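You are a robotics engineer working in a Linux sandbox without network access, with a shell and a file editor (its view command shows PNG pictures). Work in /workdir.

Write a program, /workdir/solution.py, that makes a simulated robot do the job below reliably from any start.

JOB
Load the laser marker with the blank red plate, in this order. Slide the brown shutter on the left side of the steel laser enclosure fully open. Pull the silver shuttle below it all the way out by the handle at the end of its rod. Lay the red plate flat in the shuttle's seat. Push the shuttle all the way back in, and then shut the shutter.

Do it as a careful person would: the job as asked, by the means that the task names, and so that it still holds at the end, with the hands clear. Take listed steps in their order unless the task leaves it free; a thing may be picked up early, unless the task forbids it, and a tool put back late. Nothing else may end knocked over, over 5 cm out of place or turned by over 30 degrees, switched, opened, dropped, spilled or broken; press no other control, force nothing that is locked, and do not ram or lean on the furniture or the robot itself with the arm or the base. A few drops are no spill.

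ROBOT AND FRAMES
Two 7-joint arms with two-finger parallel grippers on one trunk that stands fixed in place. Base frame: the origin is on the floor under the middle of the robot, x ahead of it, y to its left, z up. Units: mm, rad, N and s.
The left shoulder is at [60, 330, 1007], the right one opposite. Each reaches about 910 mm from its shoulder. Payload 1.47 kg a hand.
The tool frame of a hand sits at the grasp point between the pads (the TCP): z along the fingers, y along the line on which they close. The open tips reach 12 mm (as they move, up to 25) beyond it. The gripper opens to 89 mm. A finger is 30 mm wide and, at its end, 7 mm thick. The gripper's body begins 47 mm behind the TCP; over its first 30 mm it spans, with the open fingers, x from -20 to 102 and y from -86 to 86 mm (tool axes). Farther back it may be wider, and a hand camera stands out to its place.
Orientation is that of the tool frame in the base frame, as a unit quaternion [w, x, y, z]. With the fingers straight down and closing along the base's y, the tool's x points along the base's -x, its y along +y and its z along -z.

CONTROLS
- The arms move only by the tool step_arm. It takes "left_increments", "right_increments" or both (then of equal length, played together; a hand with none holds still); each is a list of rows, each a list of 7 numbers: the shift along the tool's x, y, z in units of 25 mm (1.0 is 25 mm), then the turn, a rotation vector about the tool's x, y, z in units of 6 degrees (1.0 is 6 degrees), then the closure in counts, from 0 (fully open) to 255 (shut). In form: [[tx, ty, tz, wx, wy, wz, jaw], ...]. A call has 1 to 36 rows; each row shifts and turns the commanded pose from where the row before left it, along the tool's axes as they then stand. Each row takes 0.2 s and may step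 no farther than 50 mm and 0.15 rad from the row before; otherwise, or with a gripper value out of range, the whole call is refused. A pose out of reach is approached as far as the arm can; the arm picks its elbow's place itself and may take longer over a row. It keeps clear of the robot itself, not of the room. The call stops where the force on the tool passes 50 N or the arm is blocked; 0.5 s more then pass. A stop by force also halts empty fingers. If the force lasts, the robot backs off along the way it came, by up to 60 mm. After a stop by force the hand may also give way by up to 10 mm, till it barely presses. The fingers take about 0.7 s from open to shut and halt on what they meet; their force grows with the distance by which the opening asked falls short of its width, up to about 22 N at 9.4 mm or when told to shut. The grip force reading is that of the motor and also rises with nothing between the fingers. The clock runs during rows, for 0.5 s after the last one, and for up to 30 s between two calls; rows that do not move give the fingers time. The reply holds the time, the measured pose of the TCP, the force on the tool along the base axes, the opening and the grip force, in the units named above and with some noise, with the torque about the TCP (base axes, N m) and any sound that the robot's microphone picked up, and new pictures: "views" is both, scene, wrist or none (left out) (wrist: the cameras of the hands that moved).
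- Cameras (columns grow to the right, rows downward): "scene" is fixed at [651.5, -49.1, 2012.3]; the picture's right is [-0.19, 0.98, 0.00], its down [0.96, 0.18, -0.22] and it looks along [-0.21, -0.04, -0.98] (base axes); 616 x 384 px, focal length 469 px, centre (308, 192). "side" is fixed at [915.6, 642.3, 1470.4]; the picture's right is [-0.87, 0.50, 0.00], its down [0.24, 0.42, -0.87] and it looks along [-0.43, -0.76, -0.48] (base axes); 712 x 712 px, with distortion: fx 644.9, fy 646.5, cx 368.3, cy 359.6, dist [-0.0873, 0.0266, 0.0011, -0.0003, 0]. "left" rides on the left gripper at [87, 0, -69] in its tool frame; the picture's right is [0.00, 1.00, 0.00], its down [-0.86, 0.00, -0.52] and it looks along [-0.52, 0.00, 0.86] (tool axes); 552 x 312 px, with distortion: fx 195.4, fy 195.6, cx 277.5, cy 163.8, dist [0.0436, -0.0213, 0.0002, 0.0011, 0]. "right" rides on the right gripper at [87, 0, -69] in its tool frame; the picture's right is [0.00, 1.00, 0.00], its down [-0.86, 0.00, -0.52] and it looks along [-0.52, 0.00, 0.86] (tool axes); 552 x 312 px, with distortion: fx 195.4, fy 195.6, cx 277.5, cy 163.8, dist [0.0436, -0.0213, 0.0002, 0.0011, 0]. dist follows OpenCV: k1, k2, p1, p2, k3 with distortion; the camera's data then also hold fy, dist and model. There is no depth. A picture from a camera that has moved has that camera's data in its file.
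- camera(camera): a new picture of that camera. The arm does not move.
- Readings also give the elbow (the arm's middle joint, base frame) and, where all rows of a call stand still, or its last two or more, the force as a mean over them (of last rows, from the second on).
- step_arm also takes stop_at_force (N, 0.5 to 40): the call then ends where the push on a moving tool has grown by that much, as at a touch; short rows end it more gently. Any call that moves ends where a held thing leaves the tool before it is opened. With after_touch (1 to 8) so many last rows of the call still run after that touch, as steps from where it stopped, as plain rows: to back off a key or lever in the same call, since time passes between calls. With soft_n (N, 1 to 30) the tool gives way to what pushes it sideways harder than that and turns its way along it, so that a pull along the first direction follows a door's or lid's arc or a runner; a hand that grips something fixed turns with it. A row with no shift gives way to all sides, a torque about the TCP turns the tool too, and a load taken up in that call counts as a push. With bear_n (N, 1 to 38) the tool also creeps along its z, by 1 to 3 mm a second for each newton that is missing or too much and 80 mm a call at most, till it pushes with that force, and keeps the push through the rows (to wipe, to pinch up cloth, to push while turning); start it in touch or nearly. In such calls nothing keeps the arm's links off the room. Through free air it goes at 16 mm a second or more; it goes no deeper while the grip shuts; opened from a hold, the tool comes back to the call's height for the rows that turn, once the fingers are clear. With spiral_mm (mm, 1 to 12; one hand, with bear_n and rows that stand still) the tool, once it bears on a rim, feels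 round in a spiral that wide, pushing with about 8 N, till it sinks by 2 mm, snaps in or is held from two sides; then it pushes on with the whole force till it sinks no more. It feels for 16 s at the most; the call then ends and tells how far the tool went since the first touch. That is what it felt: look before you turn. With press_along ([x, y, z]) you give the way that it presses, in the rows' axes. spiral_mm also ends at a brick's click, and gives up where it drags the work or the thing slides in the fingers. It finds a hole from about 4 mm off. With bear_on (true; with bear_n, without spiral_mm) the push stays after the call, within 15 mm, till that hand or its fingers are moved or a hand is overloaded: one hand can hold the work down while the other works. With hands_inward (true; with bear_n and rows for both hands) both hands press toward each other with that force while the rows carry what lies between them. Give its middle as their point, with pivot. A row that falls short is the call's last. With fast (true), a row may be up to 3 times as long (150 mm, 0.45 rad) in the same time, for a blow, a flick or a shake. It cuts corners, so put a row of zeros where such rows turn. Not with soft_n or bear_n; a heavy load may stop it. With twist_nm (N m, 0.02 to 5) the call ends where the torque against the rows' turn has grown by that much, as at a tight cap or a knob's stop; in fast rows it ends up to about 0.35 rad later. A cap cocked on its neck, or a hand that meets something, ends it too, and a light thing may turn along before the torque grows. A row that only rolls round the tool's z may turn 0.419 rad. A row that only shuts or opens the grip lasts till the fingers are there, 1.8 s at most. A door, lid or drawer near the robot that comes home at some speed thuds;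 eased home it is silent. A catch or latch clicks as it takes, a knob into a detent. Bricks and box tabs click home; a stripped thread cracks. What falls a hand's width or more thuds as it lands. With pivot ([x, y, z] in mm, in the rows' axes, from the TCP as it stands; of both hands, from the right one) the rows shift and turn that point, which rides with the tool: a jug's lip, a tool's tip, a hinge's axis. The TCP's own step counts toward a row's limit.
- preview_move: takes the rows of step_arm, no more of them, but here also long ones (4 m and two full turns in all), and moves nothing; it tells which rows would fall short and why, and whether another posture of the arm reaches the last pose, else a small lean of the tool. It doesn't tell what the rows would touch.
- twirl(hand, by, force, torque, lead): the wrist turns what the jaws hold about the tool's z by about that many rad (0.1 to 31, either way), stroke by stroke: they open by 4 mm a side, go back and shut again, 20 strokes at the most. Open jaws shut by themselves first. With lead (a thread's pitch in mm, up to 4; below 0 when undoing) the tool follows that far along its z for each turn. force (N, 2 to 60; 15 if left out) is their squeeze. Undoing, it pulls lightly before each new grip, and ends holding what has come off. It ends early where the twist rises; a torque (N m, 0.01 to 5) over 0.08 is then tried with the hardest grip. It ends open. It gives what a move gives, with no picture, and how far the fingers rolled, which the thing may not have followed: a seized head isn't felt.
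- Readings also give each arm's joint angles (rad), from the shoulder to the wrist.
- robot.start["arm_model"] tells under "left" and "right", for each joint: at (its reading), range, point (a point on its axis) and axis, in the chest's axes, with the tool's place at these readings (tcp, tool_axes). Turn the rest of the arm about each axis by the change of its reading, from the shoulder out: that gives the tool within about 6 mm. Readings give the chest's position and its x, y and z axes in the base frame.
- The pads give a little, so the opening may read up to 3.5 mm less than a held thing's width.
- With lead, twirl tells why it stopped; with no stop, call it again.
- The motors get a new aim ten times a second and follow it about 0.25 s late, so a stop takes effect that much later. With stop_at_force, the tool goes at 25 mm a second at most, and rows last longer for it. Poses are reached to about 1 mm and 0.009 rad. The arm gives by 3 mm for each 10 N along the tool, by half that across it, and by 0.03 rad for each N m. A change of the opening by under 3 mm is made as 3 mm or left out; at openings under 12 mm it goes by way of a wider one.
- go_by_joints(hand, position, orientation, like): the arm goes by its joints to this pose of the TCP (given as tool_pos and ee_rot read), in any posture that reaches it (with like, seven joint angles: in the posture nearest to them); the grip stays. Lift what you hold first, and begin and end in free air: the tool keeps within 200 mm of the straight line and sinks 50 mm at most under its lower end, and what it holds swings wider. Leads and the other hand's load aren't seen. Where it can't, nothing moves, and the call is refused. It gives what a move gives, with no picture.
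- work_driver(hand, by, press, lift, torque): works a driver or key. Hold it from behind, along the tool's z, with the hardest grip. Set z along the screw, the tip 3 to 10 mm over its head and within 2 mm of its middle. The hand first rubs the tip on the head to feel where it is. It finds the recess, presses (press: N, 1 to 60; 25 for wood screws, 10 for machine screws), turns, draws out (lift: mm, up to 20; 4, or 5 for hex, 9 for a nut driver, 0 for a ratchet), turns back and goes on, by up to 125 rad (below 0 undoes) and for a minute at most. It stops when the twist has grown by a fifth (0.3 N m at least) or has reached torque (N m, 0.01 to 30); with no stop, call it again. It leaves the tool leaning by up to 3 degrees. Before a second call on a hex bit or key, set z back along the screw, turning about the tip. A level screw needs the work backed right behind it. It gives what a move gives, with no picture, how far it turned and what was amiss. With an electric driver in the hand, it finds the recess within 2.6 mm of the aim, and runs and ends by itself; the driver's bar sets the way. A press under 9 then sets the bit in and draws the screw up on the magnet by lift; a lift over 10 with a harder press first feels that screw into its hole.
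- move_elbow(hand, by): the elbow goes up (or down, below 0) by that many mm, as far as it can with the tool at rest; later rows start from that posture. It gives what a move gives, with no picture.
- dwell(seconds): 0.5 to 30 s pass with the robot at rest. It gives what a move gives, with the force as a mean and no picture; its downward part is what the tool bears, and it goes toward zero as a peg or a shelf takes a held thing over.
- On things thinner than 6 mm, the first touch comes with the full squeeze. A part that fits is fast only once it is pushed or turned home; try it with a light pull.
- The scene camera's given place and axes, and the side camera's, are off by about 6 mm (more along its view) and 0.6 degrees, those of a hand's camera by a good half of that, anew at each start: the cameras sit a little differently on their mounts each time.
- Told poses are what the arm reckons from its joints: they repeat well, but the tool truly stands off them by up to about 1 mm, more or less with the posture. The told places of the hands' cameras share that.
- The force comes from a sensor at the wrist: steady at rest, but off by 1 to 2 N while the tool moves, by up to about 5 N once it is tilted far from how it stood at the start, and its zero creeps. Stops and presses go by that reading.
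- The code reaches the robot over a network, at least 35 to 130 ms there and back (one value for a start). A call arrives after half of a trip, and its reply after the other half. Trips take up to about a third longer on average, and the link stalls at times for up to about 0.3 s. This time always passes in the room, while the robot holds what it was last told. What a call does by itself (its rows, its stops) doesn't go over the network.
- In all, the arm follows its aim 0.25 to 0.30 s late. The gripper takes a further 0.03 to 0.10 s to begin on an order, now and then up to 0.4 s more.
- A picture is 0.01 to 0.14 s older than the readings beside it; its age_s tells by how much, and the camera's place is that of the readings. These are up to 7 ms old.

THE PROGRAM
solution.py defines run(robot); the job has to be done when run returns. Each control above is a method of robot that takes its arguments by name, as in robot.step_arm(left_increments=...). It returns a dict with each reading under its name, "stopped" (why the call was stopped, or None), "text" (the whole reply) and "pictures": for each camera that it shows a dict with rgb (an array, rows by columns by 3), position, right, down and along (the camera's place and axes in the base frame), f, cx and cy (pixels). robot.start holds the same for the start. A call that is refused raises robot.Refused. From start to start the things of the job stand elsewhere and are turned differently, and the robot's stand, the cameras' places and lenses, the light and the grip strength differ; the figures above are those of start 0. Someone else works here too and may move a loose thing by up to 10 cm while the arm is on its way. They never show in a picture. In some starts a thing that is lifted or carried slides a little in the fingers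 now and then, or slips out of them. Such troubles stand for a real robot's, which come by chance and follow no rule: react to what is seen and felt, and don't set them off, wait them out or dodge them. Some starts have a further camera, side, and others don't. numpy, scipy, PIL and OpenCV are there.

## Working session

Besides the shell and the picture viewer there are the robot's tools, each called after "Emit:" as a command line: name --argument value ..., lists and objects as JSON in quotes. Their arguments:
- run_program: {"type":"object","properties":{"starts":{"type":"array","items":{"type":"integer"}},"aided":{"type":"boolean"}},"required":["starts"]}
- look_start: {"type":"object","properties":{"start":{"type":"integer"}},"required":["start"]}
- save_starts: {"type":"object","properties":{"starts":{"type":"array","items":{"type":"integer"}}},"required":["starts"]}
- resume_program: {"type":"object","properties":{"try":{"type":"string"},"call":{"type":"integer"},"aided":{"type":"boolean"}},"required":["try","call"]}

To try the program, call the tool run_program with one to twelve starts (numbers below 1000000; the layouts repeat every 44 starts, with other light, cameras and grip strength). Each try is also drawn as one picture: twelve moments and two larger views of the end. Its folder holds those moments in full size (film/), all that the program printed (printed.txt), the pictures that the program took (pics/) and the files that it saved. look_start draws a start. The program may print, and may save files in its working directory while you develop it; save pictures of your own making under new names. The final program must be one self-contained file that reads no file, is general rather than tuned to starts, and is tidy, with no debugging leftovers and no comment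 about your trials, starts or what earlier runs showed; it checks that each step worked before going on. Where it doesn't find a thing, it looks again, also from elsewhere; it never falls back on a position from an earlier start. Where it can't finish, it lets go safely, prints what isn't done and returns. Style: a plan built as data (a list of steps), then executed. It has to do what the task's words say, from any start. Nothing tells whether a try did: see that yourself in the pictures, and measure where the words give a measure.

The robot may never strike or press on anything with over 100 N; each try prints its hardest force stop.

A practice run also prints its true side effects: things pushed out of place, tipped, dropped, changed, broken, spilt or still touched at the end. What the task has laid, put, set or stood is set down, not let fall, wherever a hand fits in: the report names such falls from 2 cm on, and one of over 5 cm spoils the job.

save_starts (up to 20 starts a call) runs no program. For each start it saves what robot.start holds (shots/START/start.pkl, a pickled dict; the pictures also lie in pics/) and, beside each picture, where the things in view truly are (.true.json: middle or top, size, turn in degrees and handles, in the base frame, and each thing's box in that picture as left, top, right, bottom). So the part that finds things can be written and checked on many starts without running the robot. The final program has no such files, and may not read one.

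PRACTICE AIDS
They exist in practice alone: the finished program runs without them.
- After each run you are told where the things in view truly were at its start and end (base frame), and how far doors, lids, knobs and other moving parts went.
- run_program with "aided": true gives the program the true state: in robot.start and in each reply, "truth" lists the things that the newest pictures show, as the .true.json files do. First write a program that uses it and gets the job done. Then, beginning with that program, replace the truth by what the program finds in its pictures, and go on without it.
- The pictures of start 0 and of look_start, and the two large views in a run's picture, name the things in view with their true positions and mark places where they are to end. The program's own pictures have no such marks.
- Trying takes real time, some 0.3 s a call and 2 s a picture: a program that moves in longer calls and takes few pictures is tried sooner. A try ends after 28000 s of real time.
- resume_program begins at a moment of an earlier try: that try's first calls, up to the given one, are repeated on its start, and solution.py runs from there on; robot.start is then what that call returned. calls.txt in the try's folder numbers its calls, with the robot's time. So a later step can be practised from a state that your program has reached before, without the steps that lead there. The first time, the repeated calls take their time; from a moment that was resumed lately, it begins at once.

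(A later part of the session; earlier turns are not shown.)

```bash
cd /workdir && cat build.sh && grep -h thud runs/03[01]_*/log.txt | cut -c1-260 | head -20; ls runs | tail -30
```

```text
#!/bin/bash
cd /workdir
if [ "$1" = final ]; then cat src/[a-g]_*.py > solution.py; else cat src/[a-g]_*.py src/z_dev.py $1 > solution.py; fi
cat src/[a-g]_*.py > sol.py
python3 -c "import ast;ast.parse(open('solution.py').read())"
305.8 r feel<slide_to_stop<slide_shutter 29 [ -14.6  -61.3 1026.6] q [ 0.64  0.34 -0.34  2.02 -1.9   1.12  0.89] F [-0.7 -0.9  0. ] w 22.0 room 8/79 stopped in row 18 (right hand): the force on the tool changed by as much as ['heard: thud']
270.8 r feel<slide_to_stop<slide_shutter 29 [ -13.9  -61.1 1027.2] q [ 0.33 -0.21 -0.29  2.65 -2.29  1.12  1.03] F [-0.59 -1.4  -0.1 ] w 22.0 room 9/80 stopped in row 16 (right hand): the force on the tool changed by as much as ['heard: thud']
208.4 r feel<slide_to_stop<slide_shutter 29 [ -13.7  -61.3 1027.1] q [ 0.47  0.28 -0.37  2.09 -2.12  1.    0.99] F [-2.2 -1.   0.1] w 22.0 room 9/80 stopped in row 18 (right hand): the force on the tool changed by as much as ['heard: thud']
216.2 r feel<slide_to_stop<slide_shutter 29 [ -13.6  -62.1 1026.8] q [ 0.59 -0.14 -0.21  2.6  -1.99  1.3   0.95] F [-0.3  0.5 -0.9] w 22.1 room 8/78 stopped in row 17 (right hand): the force on the tool changed by as much as ['heard: thud']
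230.7 r feel<slide_to_stop<slide_shutter 29 [ -13.7  -61.4 1026.4] q [ 0.73  0.07 -0.28  2.37 -1.89  1.29  0.92] F [ 0.5 -0.9  1. ] w 22.0 room 8/79 stopped in row 16 (right hand): the force on the tool changed by as much as ['heard: thud']
257.8 r feel<slide_to_stop<slide_shutter 29 [ -14.3  -60.6 1026.6] q [ 0.62  0.34 -0.3   2.02 -1.91  1.14  0.88] F [ 0.8  0.6 -1. ] w 22.0 room 10/80 stopped in row 18 (right hand): the force on the tool changed by as much as ['heard: thud']
270.2 r feel<slide_to_stop<slide_shutter 29 [ -14.3  -61.6 1026.8] q [ 0.81  0.27 -0.34  2.13 -1.8   1.25  0.86] F [ 0.3 -0.3 -0.1] w 22.0 room 9/80 stopped in row 16 (right hand): the force on the tool changed by as much as ['heard: thud']
029_start1021
029_start1022
029_start1024
029_start1025
029_start1027
029_start1028
030_start2206
030_start2208
030_start2211
030_start2214
030_start2216
030_start2217
030_start2218
030_start2219
030_start2220
030_start2222
030_start2224
030_start2227
031_start4404
031_start4406
031_start4411
031_start4416
031_start4418
031_start4428
031_start4430
031_start4432
031_start4450
031_start4460
031_start4494
031_start4504
```

```bash
cd /workdir && cat src/a_head.py src/e_station.py
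```

```text
"""Load the laser marker with the blank red plate.

The job is the list PLAN at the end of this file. Poses are 4 x 4 matrices, in mm. Unless a name
says otherwise they are given in the station's frame: its origin is on the floor under the handle
of the pushed-in shuttle, y is the way the shuttle is pulled, and z is up.
"""
import itertools
from collections import namedtuple
from functools import partial

import cv2
import numpy as np
from scipy.ndimage import map_coordinates
from scipy.optimize import least_squares
from scipy.spatial.transform import Rotation

# ---------------------------------------------------------------- the station's build

TABLE = 900.0
PLATE = np.array([110.0, 50.0, 3.0])
CORNERS = np.array([[1, 1, 0], [-1, 1, 0], [-1, -1, 0], [1, -1, 0]]) * PLATE / 2
SHUTTER_TRAVEL = 100.0
SHUTTER_GRIP = np.array([-14.0, -61.0, 1026.0])
SHUTTLE_TRAVEL = 150.0
SHUTTLE_GRIP = np.array([0.0, 2.0, 985.0])
SEAT = np.array([1.0, -30.0, 957.0])
SEAT_SIZE = np.array([114.0, 56.0])
MAT_BORDER = 94.0

# Parts of the table top as (x from, x to, y from, y to).
GREEN_PARTS = [(-265, 272, 90, 640), (165, 268, -98, 88), (-265, -115, -98, 88), (-400, -265, -200, 0)]
BARE_PARTS = [(-115, 165, -98, 88), (272, 400, -98, 640), (268, 400, -200, -98), (-400, -270, 120, 640),
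              (-235, -140, 395, 585), (-150, 272, 640, 700)]

# Borders of the green covering as (x, y, x, y), with the green on their left.
GREEN_BORDERS = [(-113.6, -20, -113.6, 80), (163.5, 80, 163.5, -60), (190, -95.7, 260, -95.7),
                 (266.5, -90, 266.5, 80), (-250, 94.4, 260, 94.4), (-125, 89.7, -250, 89.7),
                 (260, 89.7, 175, 89.7), (-261, 300, -261, 100)]

# What stands in the way, as (x from, x to, y from, y to, z from, z to).
FIXED_BOXES = [
    (-440, 900, -900, 1200, 800, TABLE),    # table
    (-210, 202, -400, -97, 900, 1152),      # enclosure
    (-190, 240, -305, -155, 1150, 1398),    # laser head
    (-102, -62, -100, -80, 900, 1150),      # shutter guides, the far one with its cable
    (62, 128, -100, -58, 900, 1125),
    (-80, 80, -100, -84, 1135, 1170),       # shutter catch
    (-14, 14, -100, 86, 900, 940),          # shuttle rail and its foot
    (-34, -14, 51, 70, 900, 908),
    (-68, -62, 1, 31, 900, 952),            # light barriers beside the rail
    (-87, -62, 1, 31, 900, 908),
    (52, 130, -60, 48, 900, 965),
    (-138, -104, -85, -20, 900, 965),
    (252, 276, 210, 234, 900, 1080),        # screwdriver and its stand
    (240, 400, 196, 248, 1080, 1400),
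    (230, 350, 165, 285, 1078, 1148),
    (292, 900, -900, 1200, 900, 1080),      # the back of the bench
    (274, 292, 320, 640, 900, 915),
    (360, 900, -900, 1200, 900, 2000),
    (-240, -132, 393, 590, 900, 912),       # blue nest and its sensors
    (-215, -135, 345, 395, 900, 950),
    (-215, -140, 590, 665, 900, 965),
    (-175, 300, 640, 1200, 900, 976),       # feed box
]
SHUTTER_BOXES = [(-29, 52, -97, -61, 1015, 1037)]
SHUTTLE_BOXES = [(-12, 12, -16, 12, 936, 995), (-7, 7, -115, 0, 940, 953), (-37, 37, -245, -112, 944, 957)]


class Failure(Exception):
    """A step could not be done."""


# ---------------------------------------------------------------- geometry

UP = np.array([0.0, 0.0, 1.0])
AHEAD = np.array([0.0, 1.0, 0.0])


def unit(v):
    v = np.asarray(v, float)
    return v / np.linalg.norm(v, axis=-1, keepdims=True)


def heading(angle):
    return np.array([np.cos(angle), np.sin(angle), 0.0])


def bearing(v):
    return np.arctan2(v[1], v[0])


COMPASS = [heading(angle) for angle in np.arange(2, 10) * np.pi / 4]


def pose(position=(0, 0, 0), rotvec=(0, 0, 0)):
    T = np.eye(4)
    T[:3, :3] = Rotation.from_rotvec(rotvec).as_matrix()
    T[:3, 3] = position
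    return T


def tool_pose(position, fingers, camera_side):
    """The tool pose whose fingers point one way and whose camera is on the given side."""
    z = unit(fingers)
    y = unit(np.cross(z, camera_side))
    T = pose(position)
    T[:3, :3] = np.stack([np.cross(y, z), y, z], axis=1)
    return T


def shifted(T, by):
    return pose(by) @ T


def apply(T, points):
    return np.asarray(points, float) @ T[:3, :3].T + T[:3, 3]


def inverse(T):
    return np.linalg.inv(T)


def rotvec_of(T):
    return Rotation.from_matrix(T[..., :3, :3]).as_rotvec()


# ---------------------------------------------------------------- getting clear

def park(arm):
    """Take a hand high up and out to its own side."""
    side = 1 if arm.name == "left" else -1
    ways = [heading(side * np.radians(angle)) for angle in (50, 30, 70, 10, 90)]
    spots = [arm.linkage.shoulder + 270 * way + 290 * UP for way in ways]
    poses = [inverse(arm.cell.station) @ tool_pose(spot, -UP, heading(bearing(way) + np.pi / 2))
             for spot, way in zip(spots, ways)]
    if min(np.linalg.norm((arm.tool() - T)[:3, 3]) for T in poses) > 20:
        arm.travel(poses[np.argmax(np.minimum(arm.assess(poses, OPEN)[1], 70))])


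def make_way_for(arm):
    park(arm.cell.other(arm))


def park_hands(cell):
    for arm in cell.arms:
        park(arm)


def hands_are_clear(cell):
    return all(arm.clearance()[0] > TRAVEL_MARGIN for arm in cell.arms)


def back_off(cell):
    """Draw the hands back from whatever they are close to, letting go of all but the plate."""
    for arm in cell.arms if cell.station is not None else []:
        if arm.clearance()[0] < 12:
            if arm.held is None and arm.opening == 0:
                arm.grip(min(arm.read("width") + 14, OPEN))
            back = -arm.aimed()[:3, 2]
            arm.withdraw([40 * back] + [30 * back + 30 * way for way in COMPASS])


# ---------------------------------------------------------------- finding the station

SURVEY = [((-140, 150, 1130), 90), ((-130, 50, 1060), 150), ((-80, 40, 1040), 30), ((-70, 40, 1030), 90)]


def leaned(arm, poses, pivots=None):
    """The poses, tipped about the station's y axis as little as the arm's reach asks for."""
    pivots = [T[:3, 3] for T in poses] if pivots is None else pivots
    outward = AHEAD * np.sign(arm.shoulder()[0])
    for angle in np.radians([0, 2, 4, 6, 8, 11, 14, 18, 23, 30]):
        tipped = [pose(p, outward * angle) @ shifted(T, -p) for T, p in zip(poses, pivots)]
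        q, reached = arm.linkage.postures(arm.cell.station @ np.array(tipped))
        if reached.all() and q[:, 3].min() > STRAIGHTEST_ELBOW + 0.06:
            return tipped
    raise Failure(f"the {arm.name} arm does not reach far enough")


def glance_round(cell):
    """Pictures from all cameras, and from the hands' again after they have rolled a little."""
    views = [cell.look(name) for name in cell.fixed_cameras()]
    for arm in cell.arms:
        views.append(cell.look(arm.name))
        roll = -np.sign(arm.read("joint angles")[6]) * arm.linkage.sense
        arm.run_through([arm.aim @ pose(rotvec=UP * roll * ROW_TURN * k) for k in range(1, 8)])
        views.append(cell.look(arm.name))
    return views


def spot_station(cell):
    """Find the station to a few centimetres, and choose the arm that works it."""
    for _ in range(3):
        station, score = rough_station(cell.views)
        if score > 0.62:
            cell.station = station
            cell.worker = min(cell.arms, key=lambda arm: np.linalg.norm(arm.shoulder()[:2]))
            return
        cell.views += glance_round(cell)
    raise Failure("the laser marker is not in sight")


def survey_station(cell):
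    """Measure the station's place, and how the working hand's camera sits, from several close views."""
    arm = cell.worker
    outline = Outline(GREEN_BORDERS, TABLE, 4.0)
    spread = [20, 20, 0.03] + [3] * 3 + [0.006] * 3
    sights = []

    def place(x, view):
        return inverse(view.pose @ pose(x[3:6], x[6:])) @ cell.station @ pose([x[0], x[1], 0], UP * x[2])

    for position, azimuth in SURVEY:
        arm.travel(leaned(arm, [tool_pose(position, -UP, heading(np.radians(azimuth)))])[0])
        view = cell.look(arm.name)
        cell.views.append(view)
        if not sights:
            closer = rough_station([view])[0]
            change = inverse(cell.station) @ closer
            if np.linalg.norm(change[:3, 3]) < 60 and np.linalg.norm(rotvec_of(change)) < 0.1:
                cell.station = closer
        spans = (8, 4, 4) if sights else (20, 10, 5, 4)
        sights.append((view, view.green_over_red()))
        x, confirmed = fit_outline(outline, sights, place, spread, spans, 3.0)
        if confirmed[0].mean() < 0.4:
            raise Failure("the borders of the covering do not show where they should")
        cell.station = cell.station @ pose([x[0], x[1], 0], UP * x[2])
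        arm.mount = pose(x[3:6], x[6:])
    cell.measured = confirmed.mean() > 0.35


def find_station(cell):
    spot_station(cell)
    make_way_for(cell.worker)
    survey_station(cell)


def station_is_measured(cell):
    return cell.measured


# ---------------------------------------------------------------- shutter and shuttle

SHUTTER_HAND = tool_pose(SHUTTER_GRIP, heading(np.radians(-40)), AHEAD)
SHUTTLE_HAND = tool_pose(SHUTTLE_GRIP, (0, -0.12, -1), AHEAD)
SEAT_VIEW = tool_pose((0, 12, 1000), -UP, AHEAD)
HANDLE_OPENING = 46.0
HANDLE_WIDTH = (17.0, 31.0)


def holds_handle(arm):
    return HANDLE_WIDTH[0] < arm.read("width") < HANDLE_WIDTH[1]


def take_handle(arm, grip, stand_off):
    make_way_for(arm)
    arm.grip(HANDLE_OPENING)
    arm.travel(stand_off)
    arm.move(grip, stop_at_force=8)
    arm.grip(0)
    if not holds_handle(arm):
        raise Failure("the handle is not between the fingers")


def slide_to_stop(arm, grip, way, end):
    """Move a held handle along its way and ease it onto its stop at `end`. Gives how far along it is."""
    sense = 1 if end else -1
    for force in (12, 20):
        if not arm.feel(shifted(grip, way * (end - 6 * sense)), force, pace=9):
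            arm.feel(shifted(grip, way * (end + 20 * sense)), force, pace=0.9)
        along = (arm.tool() - grip)[:3, 3] @ way
        if sense * (along - end) > -3:
            break
    if not holds_handle(arm):
        raise Failure("the handle left the fingers")
    return along


def slide_shutter(cell, height):
    arm = cell.worker
    sense = 1 if height else -1
    grip = shifted(SHUTTER_HAND, UP * cell.shutter)
    back = -50 * SHUTTER_HAND[:3, 2] + 10 * UP
    take_handle(arm, grip, shifted(grip, back))
    along = slide_to_stop(arm, SHUTTER_HAND, UP, height)
    arrived = sense * (along - height) > -3
    if height and not arrived:
        arm.feel(shifted(SHUTTER_HAND, -8 * UP), 8, pace=10)
    cell.shutter = height if arrived else max((arm.tool() - SHUTTER_HAND)[2, 3], 0.0)
    arm.grip(HANDLE_OPENING)
    arm.move(shifted(arm.aimed(), back))
    if not arrived:
        raise Failure(f"the shutter stuck {abs(along - height):.0f} mm before its stop")


def shutter_is_at(cell, height):
    """See whether the shutter's brown pane covers the steel wall above the doorway."""
    view, camera = cell.worker.look()

    def blue(x0, x1):
        points = list(itertools.product(np.linspace(x0, x1, 9), [-96], np.linspace(1055, 1100, 9)))
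        return np.nanmedian(view.sample(view.rgb[..., 2], apply(inverse(camera), points)))

    is_open = blue(0, 45) < 0.72 * blue(140, 172)
    if is_open != (cell.shutter > SHUTTER_TRAVEL / 2):
        cell.shutter = SHUTTER_TRAVEL * is_open
    return cell.shutter == height


def slide_shuttle(cell, out):
    arm = cell.worker
    sense = 1 if out else -1
    home = leaned(arm, [SHUTTLE_HAND, shifted(SHUTTLE_HAND, AHEAD * (SHUTTLE_TRAVEL + 9))])[0]

    def stand_off():
        return shifted(home, AHEAD * (cell.shuttle + (45 if cell.shuttle < SHUTTLE_TRAVEL / 2 else -45)) + 26 * UP)

    take_handle(arm, shifted(home, AHEAD * cell.shuttle), stand_off())
    along = slide_to_stop(arm, home, AHEAD, out)
    arrived = sense * (along - out) > -4
    cell.shuttle, cell.shuttle_jogged = out if arrived else along, False
    arm.relax()
    arm.grip(HANDLE_OPENING)
    arm.move(stand_off())
    if not arrived:
        raise Failure(f"the shuttle stuck {abs(along - out):.0f} mm before its stop")


def view_seat(cell):
    """A picture of the drawn-out seat from close above it."""
    arm = cell.worker
    arm.grip(PINCH_OPENING)
    goal, before = leaned(arm, [SEAT_VIEW, shifted(SEAT_VIEW, [0, 15, 12])])
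    if np.linalg.norm((arm.tool() - goal)[:3, 3]) > 30:
        arm.travel(before)
    arm.move(goal, stop_at_force=8)
    return arm.look()


def shuttle_is_out(cell):
    """Find the seat where it stands when the shuttle is out, and note its exact place."""
    view, camera = view_seat(cell)
    outline = Outline.rectangle(SEAT_SIZE)
    outline.points -= UP
    seat = pose(SEAT, UP * np.pi / 2)
    in_camera = inverse(camera) @ seat
    x, confirmed = fit_outline(outline, [(view, -view.rgb.mean(axis=2))],
                               lambda x, _: in_camera @ pose(x[:3], UP * x[3]), [3, 3, 0.5, 0.005], (4, 3, 3), 3.0)
    cell.seat = seat @ pose(x[:3], UP * x[3])
    return confirmed.mean() > 0.35 and x[0] > -2.2


def shuttle_is_in(cell):
    """See whether the red plate shows inside the enclosure, where the seat of the pushed-in shuttle is."""
    view, camera = cell.worker.look()
    inside = shifted(cell.seat, -AHEAD * SHUTTLE_TRAVEL)
    points = apply(inverse(camera) @ inside, Outline.rectangle(PLATE / 2).points)
    return cell.shuttle == 0 and np.nanmean(view.sample(view.is_red(), points)) > 0.4
```

```bash
cd /workdir && for f in $(grep -l thud runs/03[01]_*/log.txt | head -3); do echo $f; grep -B8 -A4 thud $f | cut -c1-330; done; echo; echo NO THUD; for f in $(grep -L thud runs/03[01]_*/log.txt | head -3); do echo $f; grep slide_shutter $f | cut -c1-330; done
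```

```text
runs/030_start2206/log.txt
285.8 r grip<take_handle<slide_shutter 2 [  -1.    46.9 1010.1] q [ 0.51  0.61 -0.39  1.16  0.07  1.27 -1.37] F [ 0.2 -0.5  0. ] w 46.0 room 20/86  
288.2 r traverse<travel<take_handle 9 [ -26.5   13.4 1064.5] q [ 0.93  0.59 -0.72  1.32 -0.49  1.3  -0.58] F [-0.1 -0.3 -0.4] w 46.0 room 37/194  
289.5 r untwist 0 [ -26.4   13.7 1064.4] q [ 0.67  0.52 -0.31  1.29 -0.71  1.39 -0.48] 
292.4 r traverse<travel<take_handle 11 [ -52.   -29.3 1136.3] q [ 0.9   0.09 -0.49  2.04 -1.78  1.17  0.6 ] F [ 0.  -0.1  0. ] w 46.0 room 15/144  
293.4 r untwist 0 [ -51.9  -28.9 1136.4] q [ 0.73  0.09 -0.31  2.04 -1.79  1.18  0.6 ] 
296.0 r move<take_handle<slide_shutter 5 [ -14.7  -61.4 1125.7] q [ 0.66  0.17 -0.35  1.97 -1.84  1.07  0.64] F [ 0.  -0.1  0.1] w 46.0 room -2/102  
297.4 r grip<take_handle<slide_shutter 2 [ -14.8  -61.6 1126. ] q [ 0.66  0.17 -0.35  1.97 -1.85  1.07  0.64] F [ 0.  -0.1  1.2] w 22.0 room -4/102  
301.7 r feel<slide_to_stop<slide_shutter 11 [ -14.9  -61.6 1031.3] q [ 0.65  0.33 -0.34  2.02 -1.9   1.11  0.87] F [-2.9  -1.41  0.2 ] w 22.0 room 9/82  
305.8 r feel<slide_to_stop<slide_shutter 29 [ -14.6  -61.3 1026.6] q [ 0.64  0.34 -0.34  2.02 -1.9   1.12  0.89] F [-0.7 -0.9  0. ] w 22.0 room 8/79 stopped in row 18 (right hand): the force on the tool changed by as much as ['heard: thud']
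307.2 r grip<slide_shutter 2 [ -14.5  -60.9 1026.2] q [ 0.64  0.34 -0.33  2.02 -1.9   1.12  0.89] F [0.1 0.  0.1] w 46.8 room 9/79  
308.8 r move<slide_shutter 5 [ -52.9  -29.  1035.8] q [ 0.72  0.25 -0.29  2.12 -1.85  1.22  0.85] F [ 0.1 -0.2  0.1] w 46.8 room 15/93  
  pic 30 right shutter_is_at 
## take the hands clear
runs/030_start2214/log.txt
252.9 r move<slide_shuttle 5 [  -0.4   47.1 1010.9] q [ 0.32  0.08 -0.31  1.83 -0.11  1.24 -1.51] F [ 0.  -0.1 -0.4] w 46.1 room 22/99  
  pic 32 right shuttle_is_in 
## shut the shutter
253.9 r grip<take_handle<slide_shutter 2 [  -0.4   47.1 1011.2] q [ 0.32  0.08 -0.31  1.83 -0.1   1.24 -1.51] F [ 0.  -0.1 -0.2] w 46.1 room 22/100  
258.6 r traverse<travel<take_handle 20 [ -52.6  -28.1 1136.5] q [ 0.35 -0.59 -0.19  2.67 -2.03  1.05  0.6 ] F [ 0.1  0.1 -0.4] w 46.1 room 15/146  
261.2 r move<take_handle<slide_shutter 5 [ -14.   -61.1 1126.3] q [ 0.32 -0.44 -0.29  2.56 -2.17  0.96  0.71] F [ 0.1 -0.1 -0.2] w 46.1 room -4/103  
262.6 r grip<take_handle<slide_shutter 2 [ -14.1  -61.1 1126.4] q [ 0.32 -0.44 -0.29  2.56 -2.17  0.96  0.71] F [ 0.  -0.1 -0.2] w 22.0 room -4/103  
266.9 r feel<slide_to_stop<slide_shutter 11 [ -13.9  -61.2 1032.5] q [ 0.33 -0.23 -0.29  2.64 -2.28  1.1   1.  ] F [-0.39 -2.7  -0.2 ] w 22.0 room 9/83  
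270.8 r feel<slide_to_stop<slide_shutter 29 [ -13.9  -61.1 1027.2] q [ 0.33 -0.21 -0.29  2.65 -2.29  1.12  1.03] F [-0.59 -1.4  -0.1 ] w 22.0 room 9/80 stopped in row 16 (right hand): the force on the tool changed by as much as ['heard: thud']
272.3 r grip<slide_shutter 2 [ -13.9  -60.1 1027.1] q [ 0.33 -0.21 -0.29  2.65 -2.28  1.12  1.02] F [ 0.1  0.  -0.4] w 46.8 room 9/80  
273.9 r move<slide_shutter 5 [ -53.1  -28.5 1036.8] q [ 0.37 -0.37 -0.2   2.77 -2.15  1.18  0.93] F [ 0.1 -0.2 -0.5] w 46.8 room 16/94  
  pic 33 right shutter_is_at 
## take the hands clear
runs/030_start2218/log.txt
188.4 r traverse<travel<take_handle 7 [ -22.    23.1 1085.1] q [ 0.5   0.77 -0.64  0.78 -0.11  1.69 -1.13] F [-1.   0.7 -0.4] w 46.1 room 60/167  
189.6 r untwist 0 [ -21.9   23.7 1085.6] q [ 0.38  0.73 -0.35  0.77 -0.31  1.72 -1.05] 
192.4 r traverse<travel<take_handle 11 [ -39.7   -6.2 1111.7] q [ 0.84  0.48 -0.65  1.52 -1.02  1.36 -0.03] F [-1.5  0.4 -0.2] w 46.1 room 24/214  
193.7 r untwist 0 [ -39.5   -6.3 1111.6] q [ 0.55  0.42 -0.25  1.51 -1.17  1.48  0.02] 
195.9 r traverse<travel<take_handle 8 [ -52.9  -29.1 1136.1] q [ 0.55 -0.02 -0.35  2.15 -1.97  1.02  0.67] F [-1.4  0.1 -0.2] w 46.1 room 16/147  
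198.6 r move<take_handle<slide_shutter 5 [ -13.6  -61.6 1126.1] q [ 0.48  0.11 -0.39  2.03 -2.03  0.9   0.74] F [-1.5  0.3  0.1] w 46.1 room -3/104  
200.0 r grip<take_handle<slide_shutter 2 [ -13.8  -61.6 1126.4] q [ 0.48  0.11 -0.39  2.03 -2.03  0.9   0.74] F [-1.4  0.2  1. ] w 22.0 room -4/104  
204.3 r feel<slide_to_stop<slide_shutter 11 [ -13.7  -61.4 1031.6] q [ 0.47  0.27 -0.37  2.09 -2.11  0.99  0.97] F [-2. -2.  0.] w 22.0 room 9/82  
208.4 r feel<slide_to_stop<slide_shutter 29 [ -13.7  -61.3 1027.1] q [ 0.47  0.28 -0.37  2.09 -2.12  1.    0.99] F [-2.2 -1.   0.1] w 22.0 room 9/80 stopped in row 18 (right hand): the force on the tool changed by as much as ['heard: thud']
209.6 r grip<slide_shutter 2 [ -13.3  -60.5 1027.1] q [ 0.47  0.28 -0.37  2.09 -2.12  1.    0.99] F [-1.3  0.2  0.2] w 46.8 room 9/80  
211.2 r move<slide_shutter 5 [ -52.1  -28.7 1036.4] q [ 0.53  0.16 -0.33  2.22 -2.06  1.1   0.94] F [-1.7  0.1  0.2] w 46.8 room 15/94  
  pic 20 right shutter_is_at 
## take the hands clear

NO THUD
runs/030_start2208/log.txt
88.4 r grip<take_handle<slide_shutter 2 [-425.5 -295.4 1298. ] q [-0.44 -0.39 -0.24  1.39 -0.11  2.13 -1.42] F [ 0.1  0.3 -0.1] w 46.2 room 142/217  
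102.5 r move<take_handle<slide_shutter 5 [ -13.4  -61.7 1026.5] q [ 0.7   0.2  -0.33  2.2  -1.91  1.2   0.91] F [-0.2 -0.   0.2] w 45.9 room 8/79  
103.9 r grip<take_handle<slide_shutter 2 [ -13.7  -61.5 1027.3] q [ 0.7   0.2  -0.33  2.2  -1.91  1.2   0.91] F [-0.5  0.1  2.7] w 21.8 room -4/79  
108.3 r feel<slide_to_stop<slide_shutter 11 [ -13.6  -61.5 1123.9] q [ 0.69  0.02 -0.32  2.15 -1.86  1.16  0.66] F [-0.6 -0.   2.8] w 21.8 room -4/102  
112.0 r feel<slide_to_stop<slide_shutter 29 [ -13.8  -61.6 1127.2] q [ 0.69  0.01 -0.32  2.14 -1.86  1.16  0.65] F [-0.4  0.8 -8.1] w 21.8 room -4/102 stopped in row 16 (right hand): the force on the tool changed by as much as 
113.9 r grip<slide_shutter 2 [ -13.8  -61.6 1127.2] q [ 0.69  0.01 -0.32  2.14 -1.86  1.16  0.65] F [-0.1  0.2  0.5] w 46.6 room -3/102  
115.5 r move<slide_shutter 5 [ -52.4  -29.4 1137. ] q [ 0.75 -0.07 -0.25  2.22 -1.79  1.27  0.6 ] F [-0.   0.2 -0.1] w 46.6 room 15/145  
201.7 r grip<take_handle<slide_shutter 2 [  -0.8   46.2 1010.5] q [ 0.48  0.55 -0.33  1.19  0.06  1.45 -1.37] F [0.5 0.1 0. ] w 45.9 room 20/91  
211.4 r move<take_handle<slide_shutter 5 [ -14.   -61.3 1126.7] q [ 0.7   0.02 -0.33  2.15 -1.86  1.16  0.65] F [0.2 0.1 0.2] w 45.9 room -3/102  
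212.8 r grip<take_handle<slide_shutter 2 [ -14.2  -61.2 1126.7] q [ 0.7   0.01 -0.33  2.15 -1.87  1.16  0.65] F [-0.   0.2  0.5] w 21.8 room -4/103  
218.0 r feel<slide_to_stop<slide_shutter 11 [ -14.2  -61.3 1033.4] q [ 0.69  0.18 -0.31  2.21 -1.91  1.2   0.89] F [-0.6  0.2  0.2] w 21.8 room 9/83  
222.1 r feel<slide_to_stop<slide_shutter 29 [ -14.4  -61.3 1027.1] q [ 0.69  0.2  -0.31  2.21 -1.92  1.21  0.91] F [0.1 0.3 0.4] w 21.8 room 9/79 stopped in row 18 (right hand): the force on the tool changed by as much as 
224.3 r grip<slide_shutter 2 [ -14.1  -61.1 1025.7] q [ 0.69  0.2  -0.31  2.21 -1.91  1.2   0.9 ] F [-0.1 -0.   0.2] w 46.6 room 9/79  
225.9 r move<slide_shutter 5 [ -53.2  -28.4 1036.6] q [ 0.75  0.11 -0.25  2.29 -1.83  1.3   0.86] F [0.2 0.1 0.4] w 46.6 room 16/95  
runs/030_start2211/log.txt
96.7 r grip<take_handle<slide_shutter 2 [-377.8 -296.  1295.5] q [-0.43 -0.41 -0.25  1.41 -0.11  2.12 -1.42] F [-0.1 -0.1 -0.1] w 46.4 room 95/178  
110.6 r move<take_handle<slide_shutter 5 [ -13.7  -61.4 1025.9] q [ 0.41  0.06  0.03  2.38 -1.91  1.3   0.92] F [-1.6  1.2 -1. ] w 46.4 room 9/79  
112.0 r grip<take_handle<slide_shutter 2 [ -13.6  -60.9 1026.5] q [ 0.41  0.06  0.04  2.38 -1.91  1.31  0.91] F [-1.4  1.4  1.8] w 22.0 room -3/79  
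116.4 r feel<slide_to_stop<slide_shutter 11 [ -13.6  -61.  1122.1] q [ 0.4  -0.13  0.03  2.31 -1.84  1.21  0.67] F [ 1.1  2.1 -0.6] w 22.0 room -4/103  
120.2 r feel<slide_to_stop<slide_shutter 29 [ -13.7  -61.  1126.8] q [ 0.4  -0.13  0.03  2.31 -1.83  1.2   0.65] F [-2.   1.7 -8.8] w 22.0 room -4/102 stopped in row 17 (right hand): the force on the tool changed by as much as 
122.1 r grip<slide_shutter 2 [ -13.7  -61.  1126.8] q [ 0.4  -0.13  0.03  2.31 -1.83  1.2   0.65] F [-1.3  1.2 -1.1] w 46.8 room -2/102  
123.7 r move<slide_shutter 5 [ -51.8  -29.3 1137.3] q [ 0.45 -0.21  0.11  2.36 -1.73  1.3   0.61] F [-1.1  1.1 -1. ] w 46.8 room 15/145  
213.4 r grip<take_handle<slide_shutter 2 [  -1.6   46.4 1012.4] q [ 0.64  0.37 -0.45  1.47  0.04  1.37 -1.35] F [-0.1 -0.  -0.5] w 46.0 room 20/92  
223.1 r move<take_handle<slide_shutter 5 [ -14.4  -62.3 1126.1] q [ 0.74 -0.14 -0.3   2.32 -1.86  1.25  0.64] F [-1.5  1.  -1.1] w 46.0 room -4/101  
224.5 r grip<take_handle<slide_shutter 2 [ -14.5  -62.2 1126.3] q [ 0.74 -0.14 -0.3   2.32 -1.86  1.25  0.64] F [-1.5  1.3 -0.9] w 22.0 room -4/101  
229.7 r feel<slide_to_stop<slide_shutter 11 [ -14.2  -62.3 1032.4] q [ 0.73  0.04 -0.29  2.38 -1.9   1.28  0.9 ] F [-3.5 -0.9 -1. ] w 22.0 room 8/83  
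233.9 r feel<slide_to_stop<slide_shutter 29 [ -14.1  -62.  1026.5] q [ 0.73  0.07 -0.29  2.38 -1.9   1.29  0.92] F [-2.9 -0.2 -0.4] w 22.0 room 8/79 stopped in row 18 (right hand): the force on the tool changed by as much as 
236.1 r grip<slide_shutter 2 [ -14.1  -61.7 1025.5] q [ 0.73  0.07 -0.29  2.37 -1.89  1.28  0.92] F [-1.4  0.9 -0.9] w 46.8 room 8/79  
237.7 r move<slide_shutter 5 [ -52.1  -29.8 1035.9] q [ 0.79 -0.02 -0.21  2.44 -1.79  1.38  0.87] F [-1.3  1.2 -0.9] w 46.8 room 15/94  
runs/030_start2216/log.txt
136.5 r grip<take_handle<slide_shutter 2 [-99.  174.  966.3] q [ 0.39  0.46 -0.04  1.49  0.56  1.32 -1.9 ] F [ 0.2 -0.1  0.1] w 45.9 room 39/42  
147.8 r move<take_handle<slide_shutter 5 [ -13.6  -61.6 1025.9] q [ 0.81  0.27 -0.33  2.12 -1.8   1.25  0.85] F [0.  0.  0.3] w 45.9 room 8/80  
149.3 r grip<take_handle<slide_shutter 2 [ -13.7  -61.7 1027.8] q [ 0.81  0.27 -0.33  2.12 -1.8   1.25  0.86] F [-1.3 -0.1  3.3] w 22.0 room -4/80  
153.7 r feel<slide_to_stop<slide_shutter 11 [ -13.7  -61.5 1121.6] q [ 0.8   0.1  -0.33  2.07 -1.77  1.24  0.63] F [-3.09 -3.51  0.2 ] w 22.0 room -4/103  
158.3 r feel<slide_to_stop<slide_shutter 29 [ -13.9  -61.6 1128.2] q [ 0.8   0.09 -0.32  2.06 -1.76  1.23  0.61] F [ 0.01 -3.2  -4.6 ] w 22.0 room -4/102 stopped in row 20 (right hand): the force on the tool changed by as much as 
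159.6 r grip<slide_shutter 2 [ -13.6  -60.6 1128.4] q [ 0.8   0.09 -0.32  2.06 -1.77  1.23  0.62] F [ 0.3 -0.3  0.5] w 46.8 room -1/103  
161.2 r move<slide_shutter 5 [ -52.2  -28.9 1137.4] q [ 0.86  0.02 -0.25  2.12 -1.71  1.35  0.58] F [ 0.2 -0.5  0.1] w 46.8 room 16/145  
247.2 r grip<take_handle<slide_shutter 2 [  -0.3   46.5 1010. ] q [ 0.59  0.61 -0.38  1.12  0.09  1.45 -1.3 ] F [-0.1 -0.4  0.4] w 45.9 room 22/88  
258.3 r move<take_handle<slide_shutter 5 [ -13.7  -61.4 1126.5] q [ 0.83  0.09 -0.35  2.07 -1.78  1.23  0.63] F [ 0.  -0.5  0.4] w 45.9 room -2/102  
259.7 r grip<take_handle<slide_shutter 2 [ -13.8  -61.4 1126.8] q [ 0.83  0.09 -0.35  2.07 -1.78  1.23  0.63] F [ 0.1 -0.3  2.1] w 22.0 room -3/102  
264.1 r feel<slide_to_stop<slide_shutter 11 [ -13.6  -61.2 1032.3] q [ 0.81  0.25 -0.33  2.13 -1.81  1.25  0.85] F [-0.1 -0.   0.5] w 22.0 room 9/82  
267.9 r feel<slide_to_stop<slide_shutter 29 [ -13.7  -61.  1027.9] q [ 0.8   0.27 -0.33  2.13 -1.81  1.25  0.87] F [-0.2 -0.3  1. ] w 22.0 room 10/80 stopped in row 16 (right hand): the force on the tool changed by as much as 
269.1 r grip<slide_shutter 2 [ -13.7  -60.9 1027.7] q [ 0.8   0.26 -0.33  2.13 -1.81  1.25  0.86] F [-0.2 -0.1  0.3] w 46.8 room 8/80  
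270.7 r move<slide_shutter 5 [ -51.3  -29.3 1037.8] q [ 0.87  0.19 -0.27  2.19 -1.74  1.35  0.82] F [-0.4 -0.5  0.3] w 46.8 room 14/95  
```

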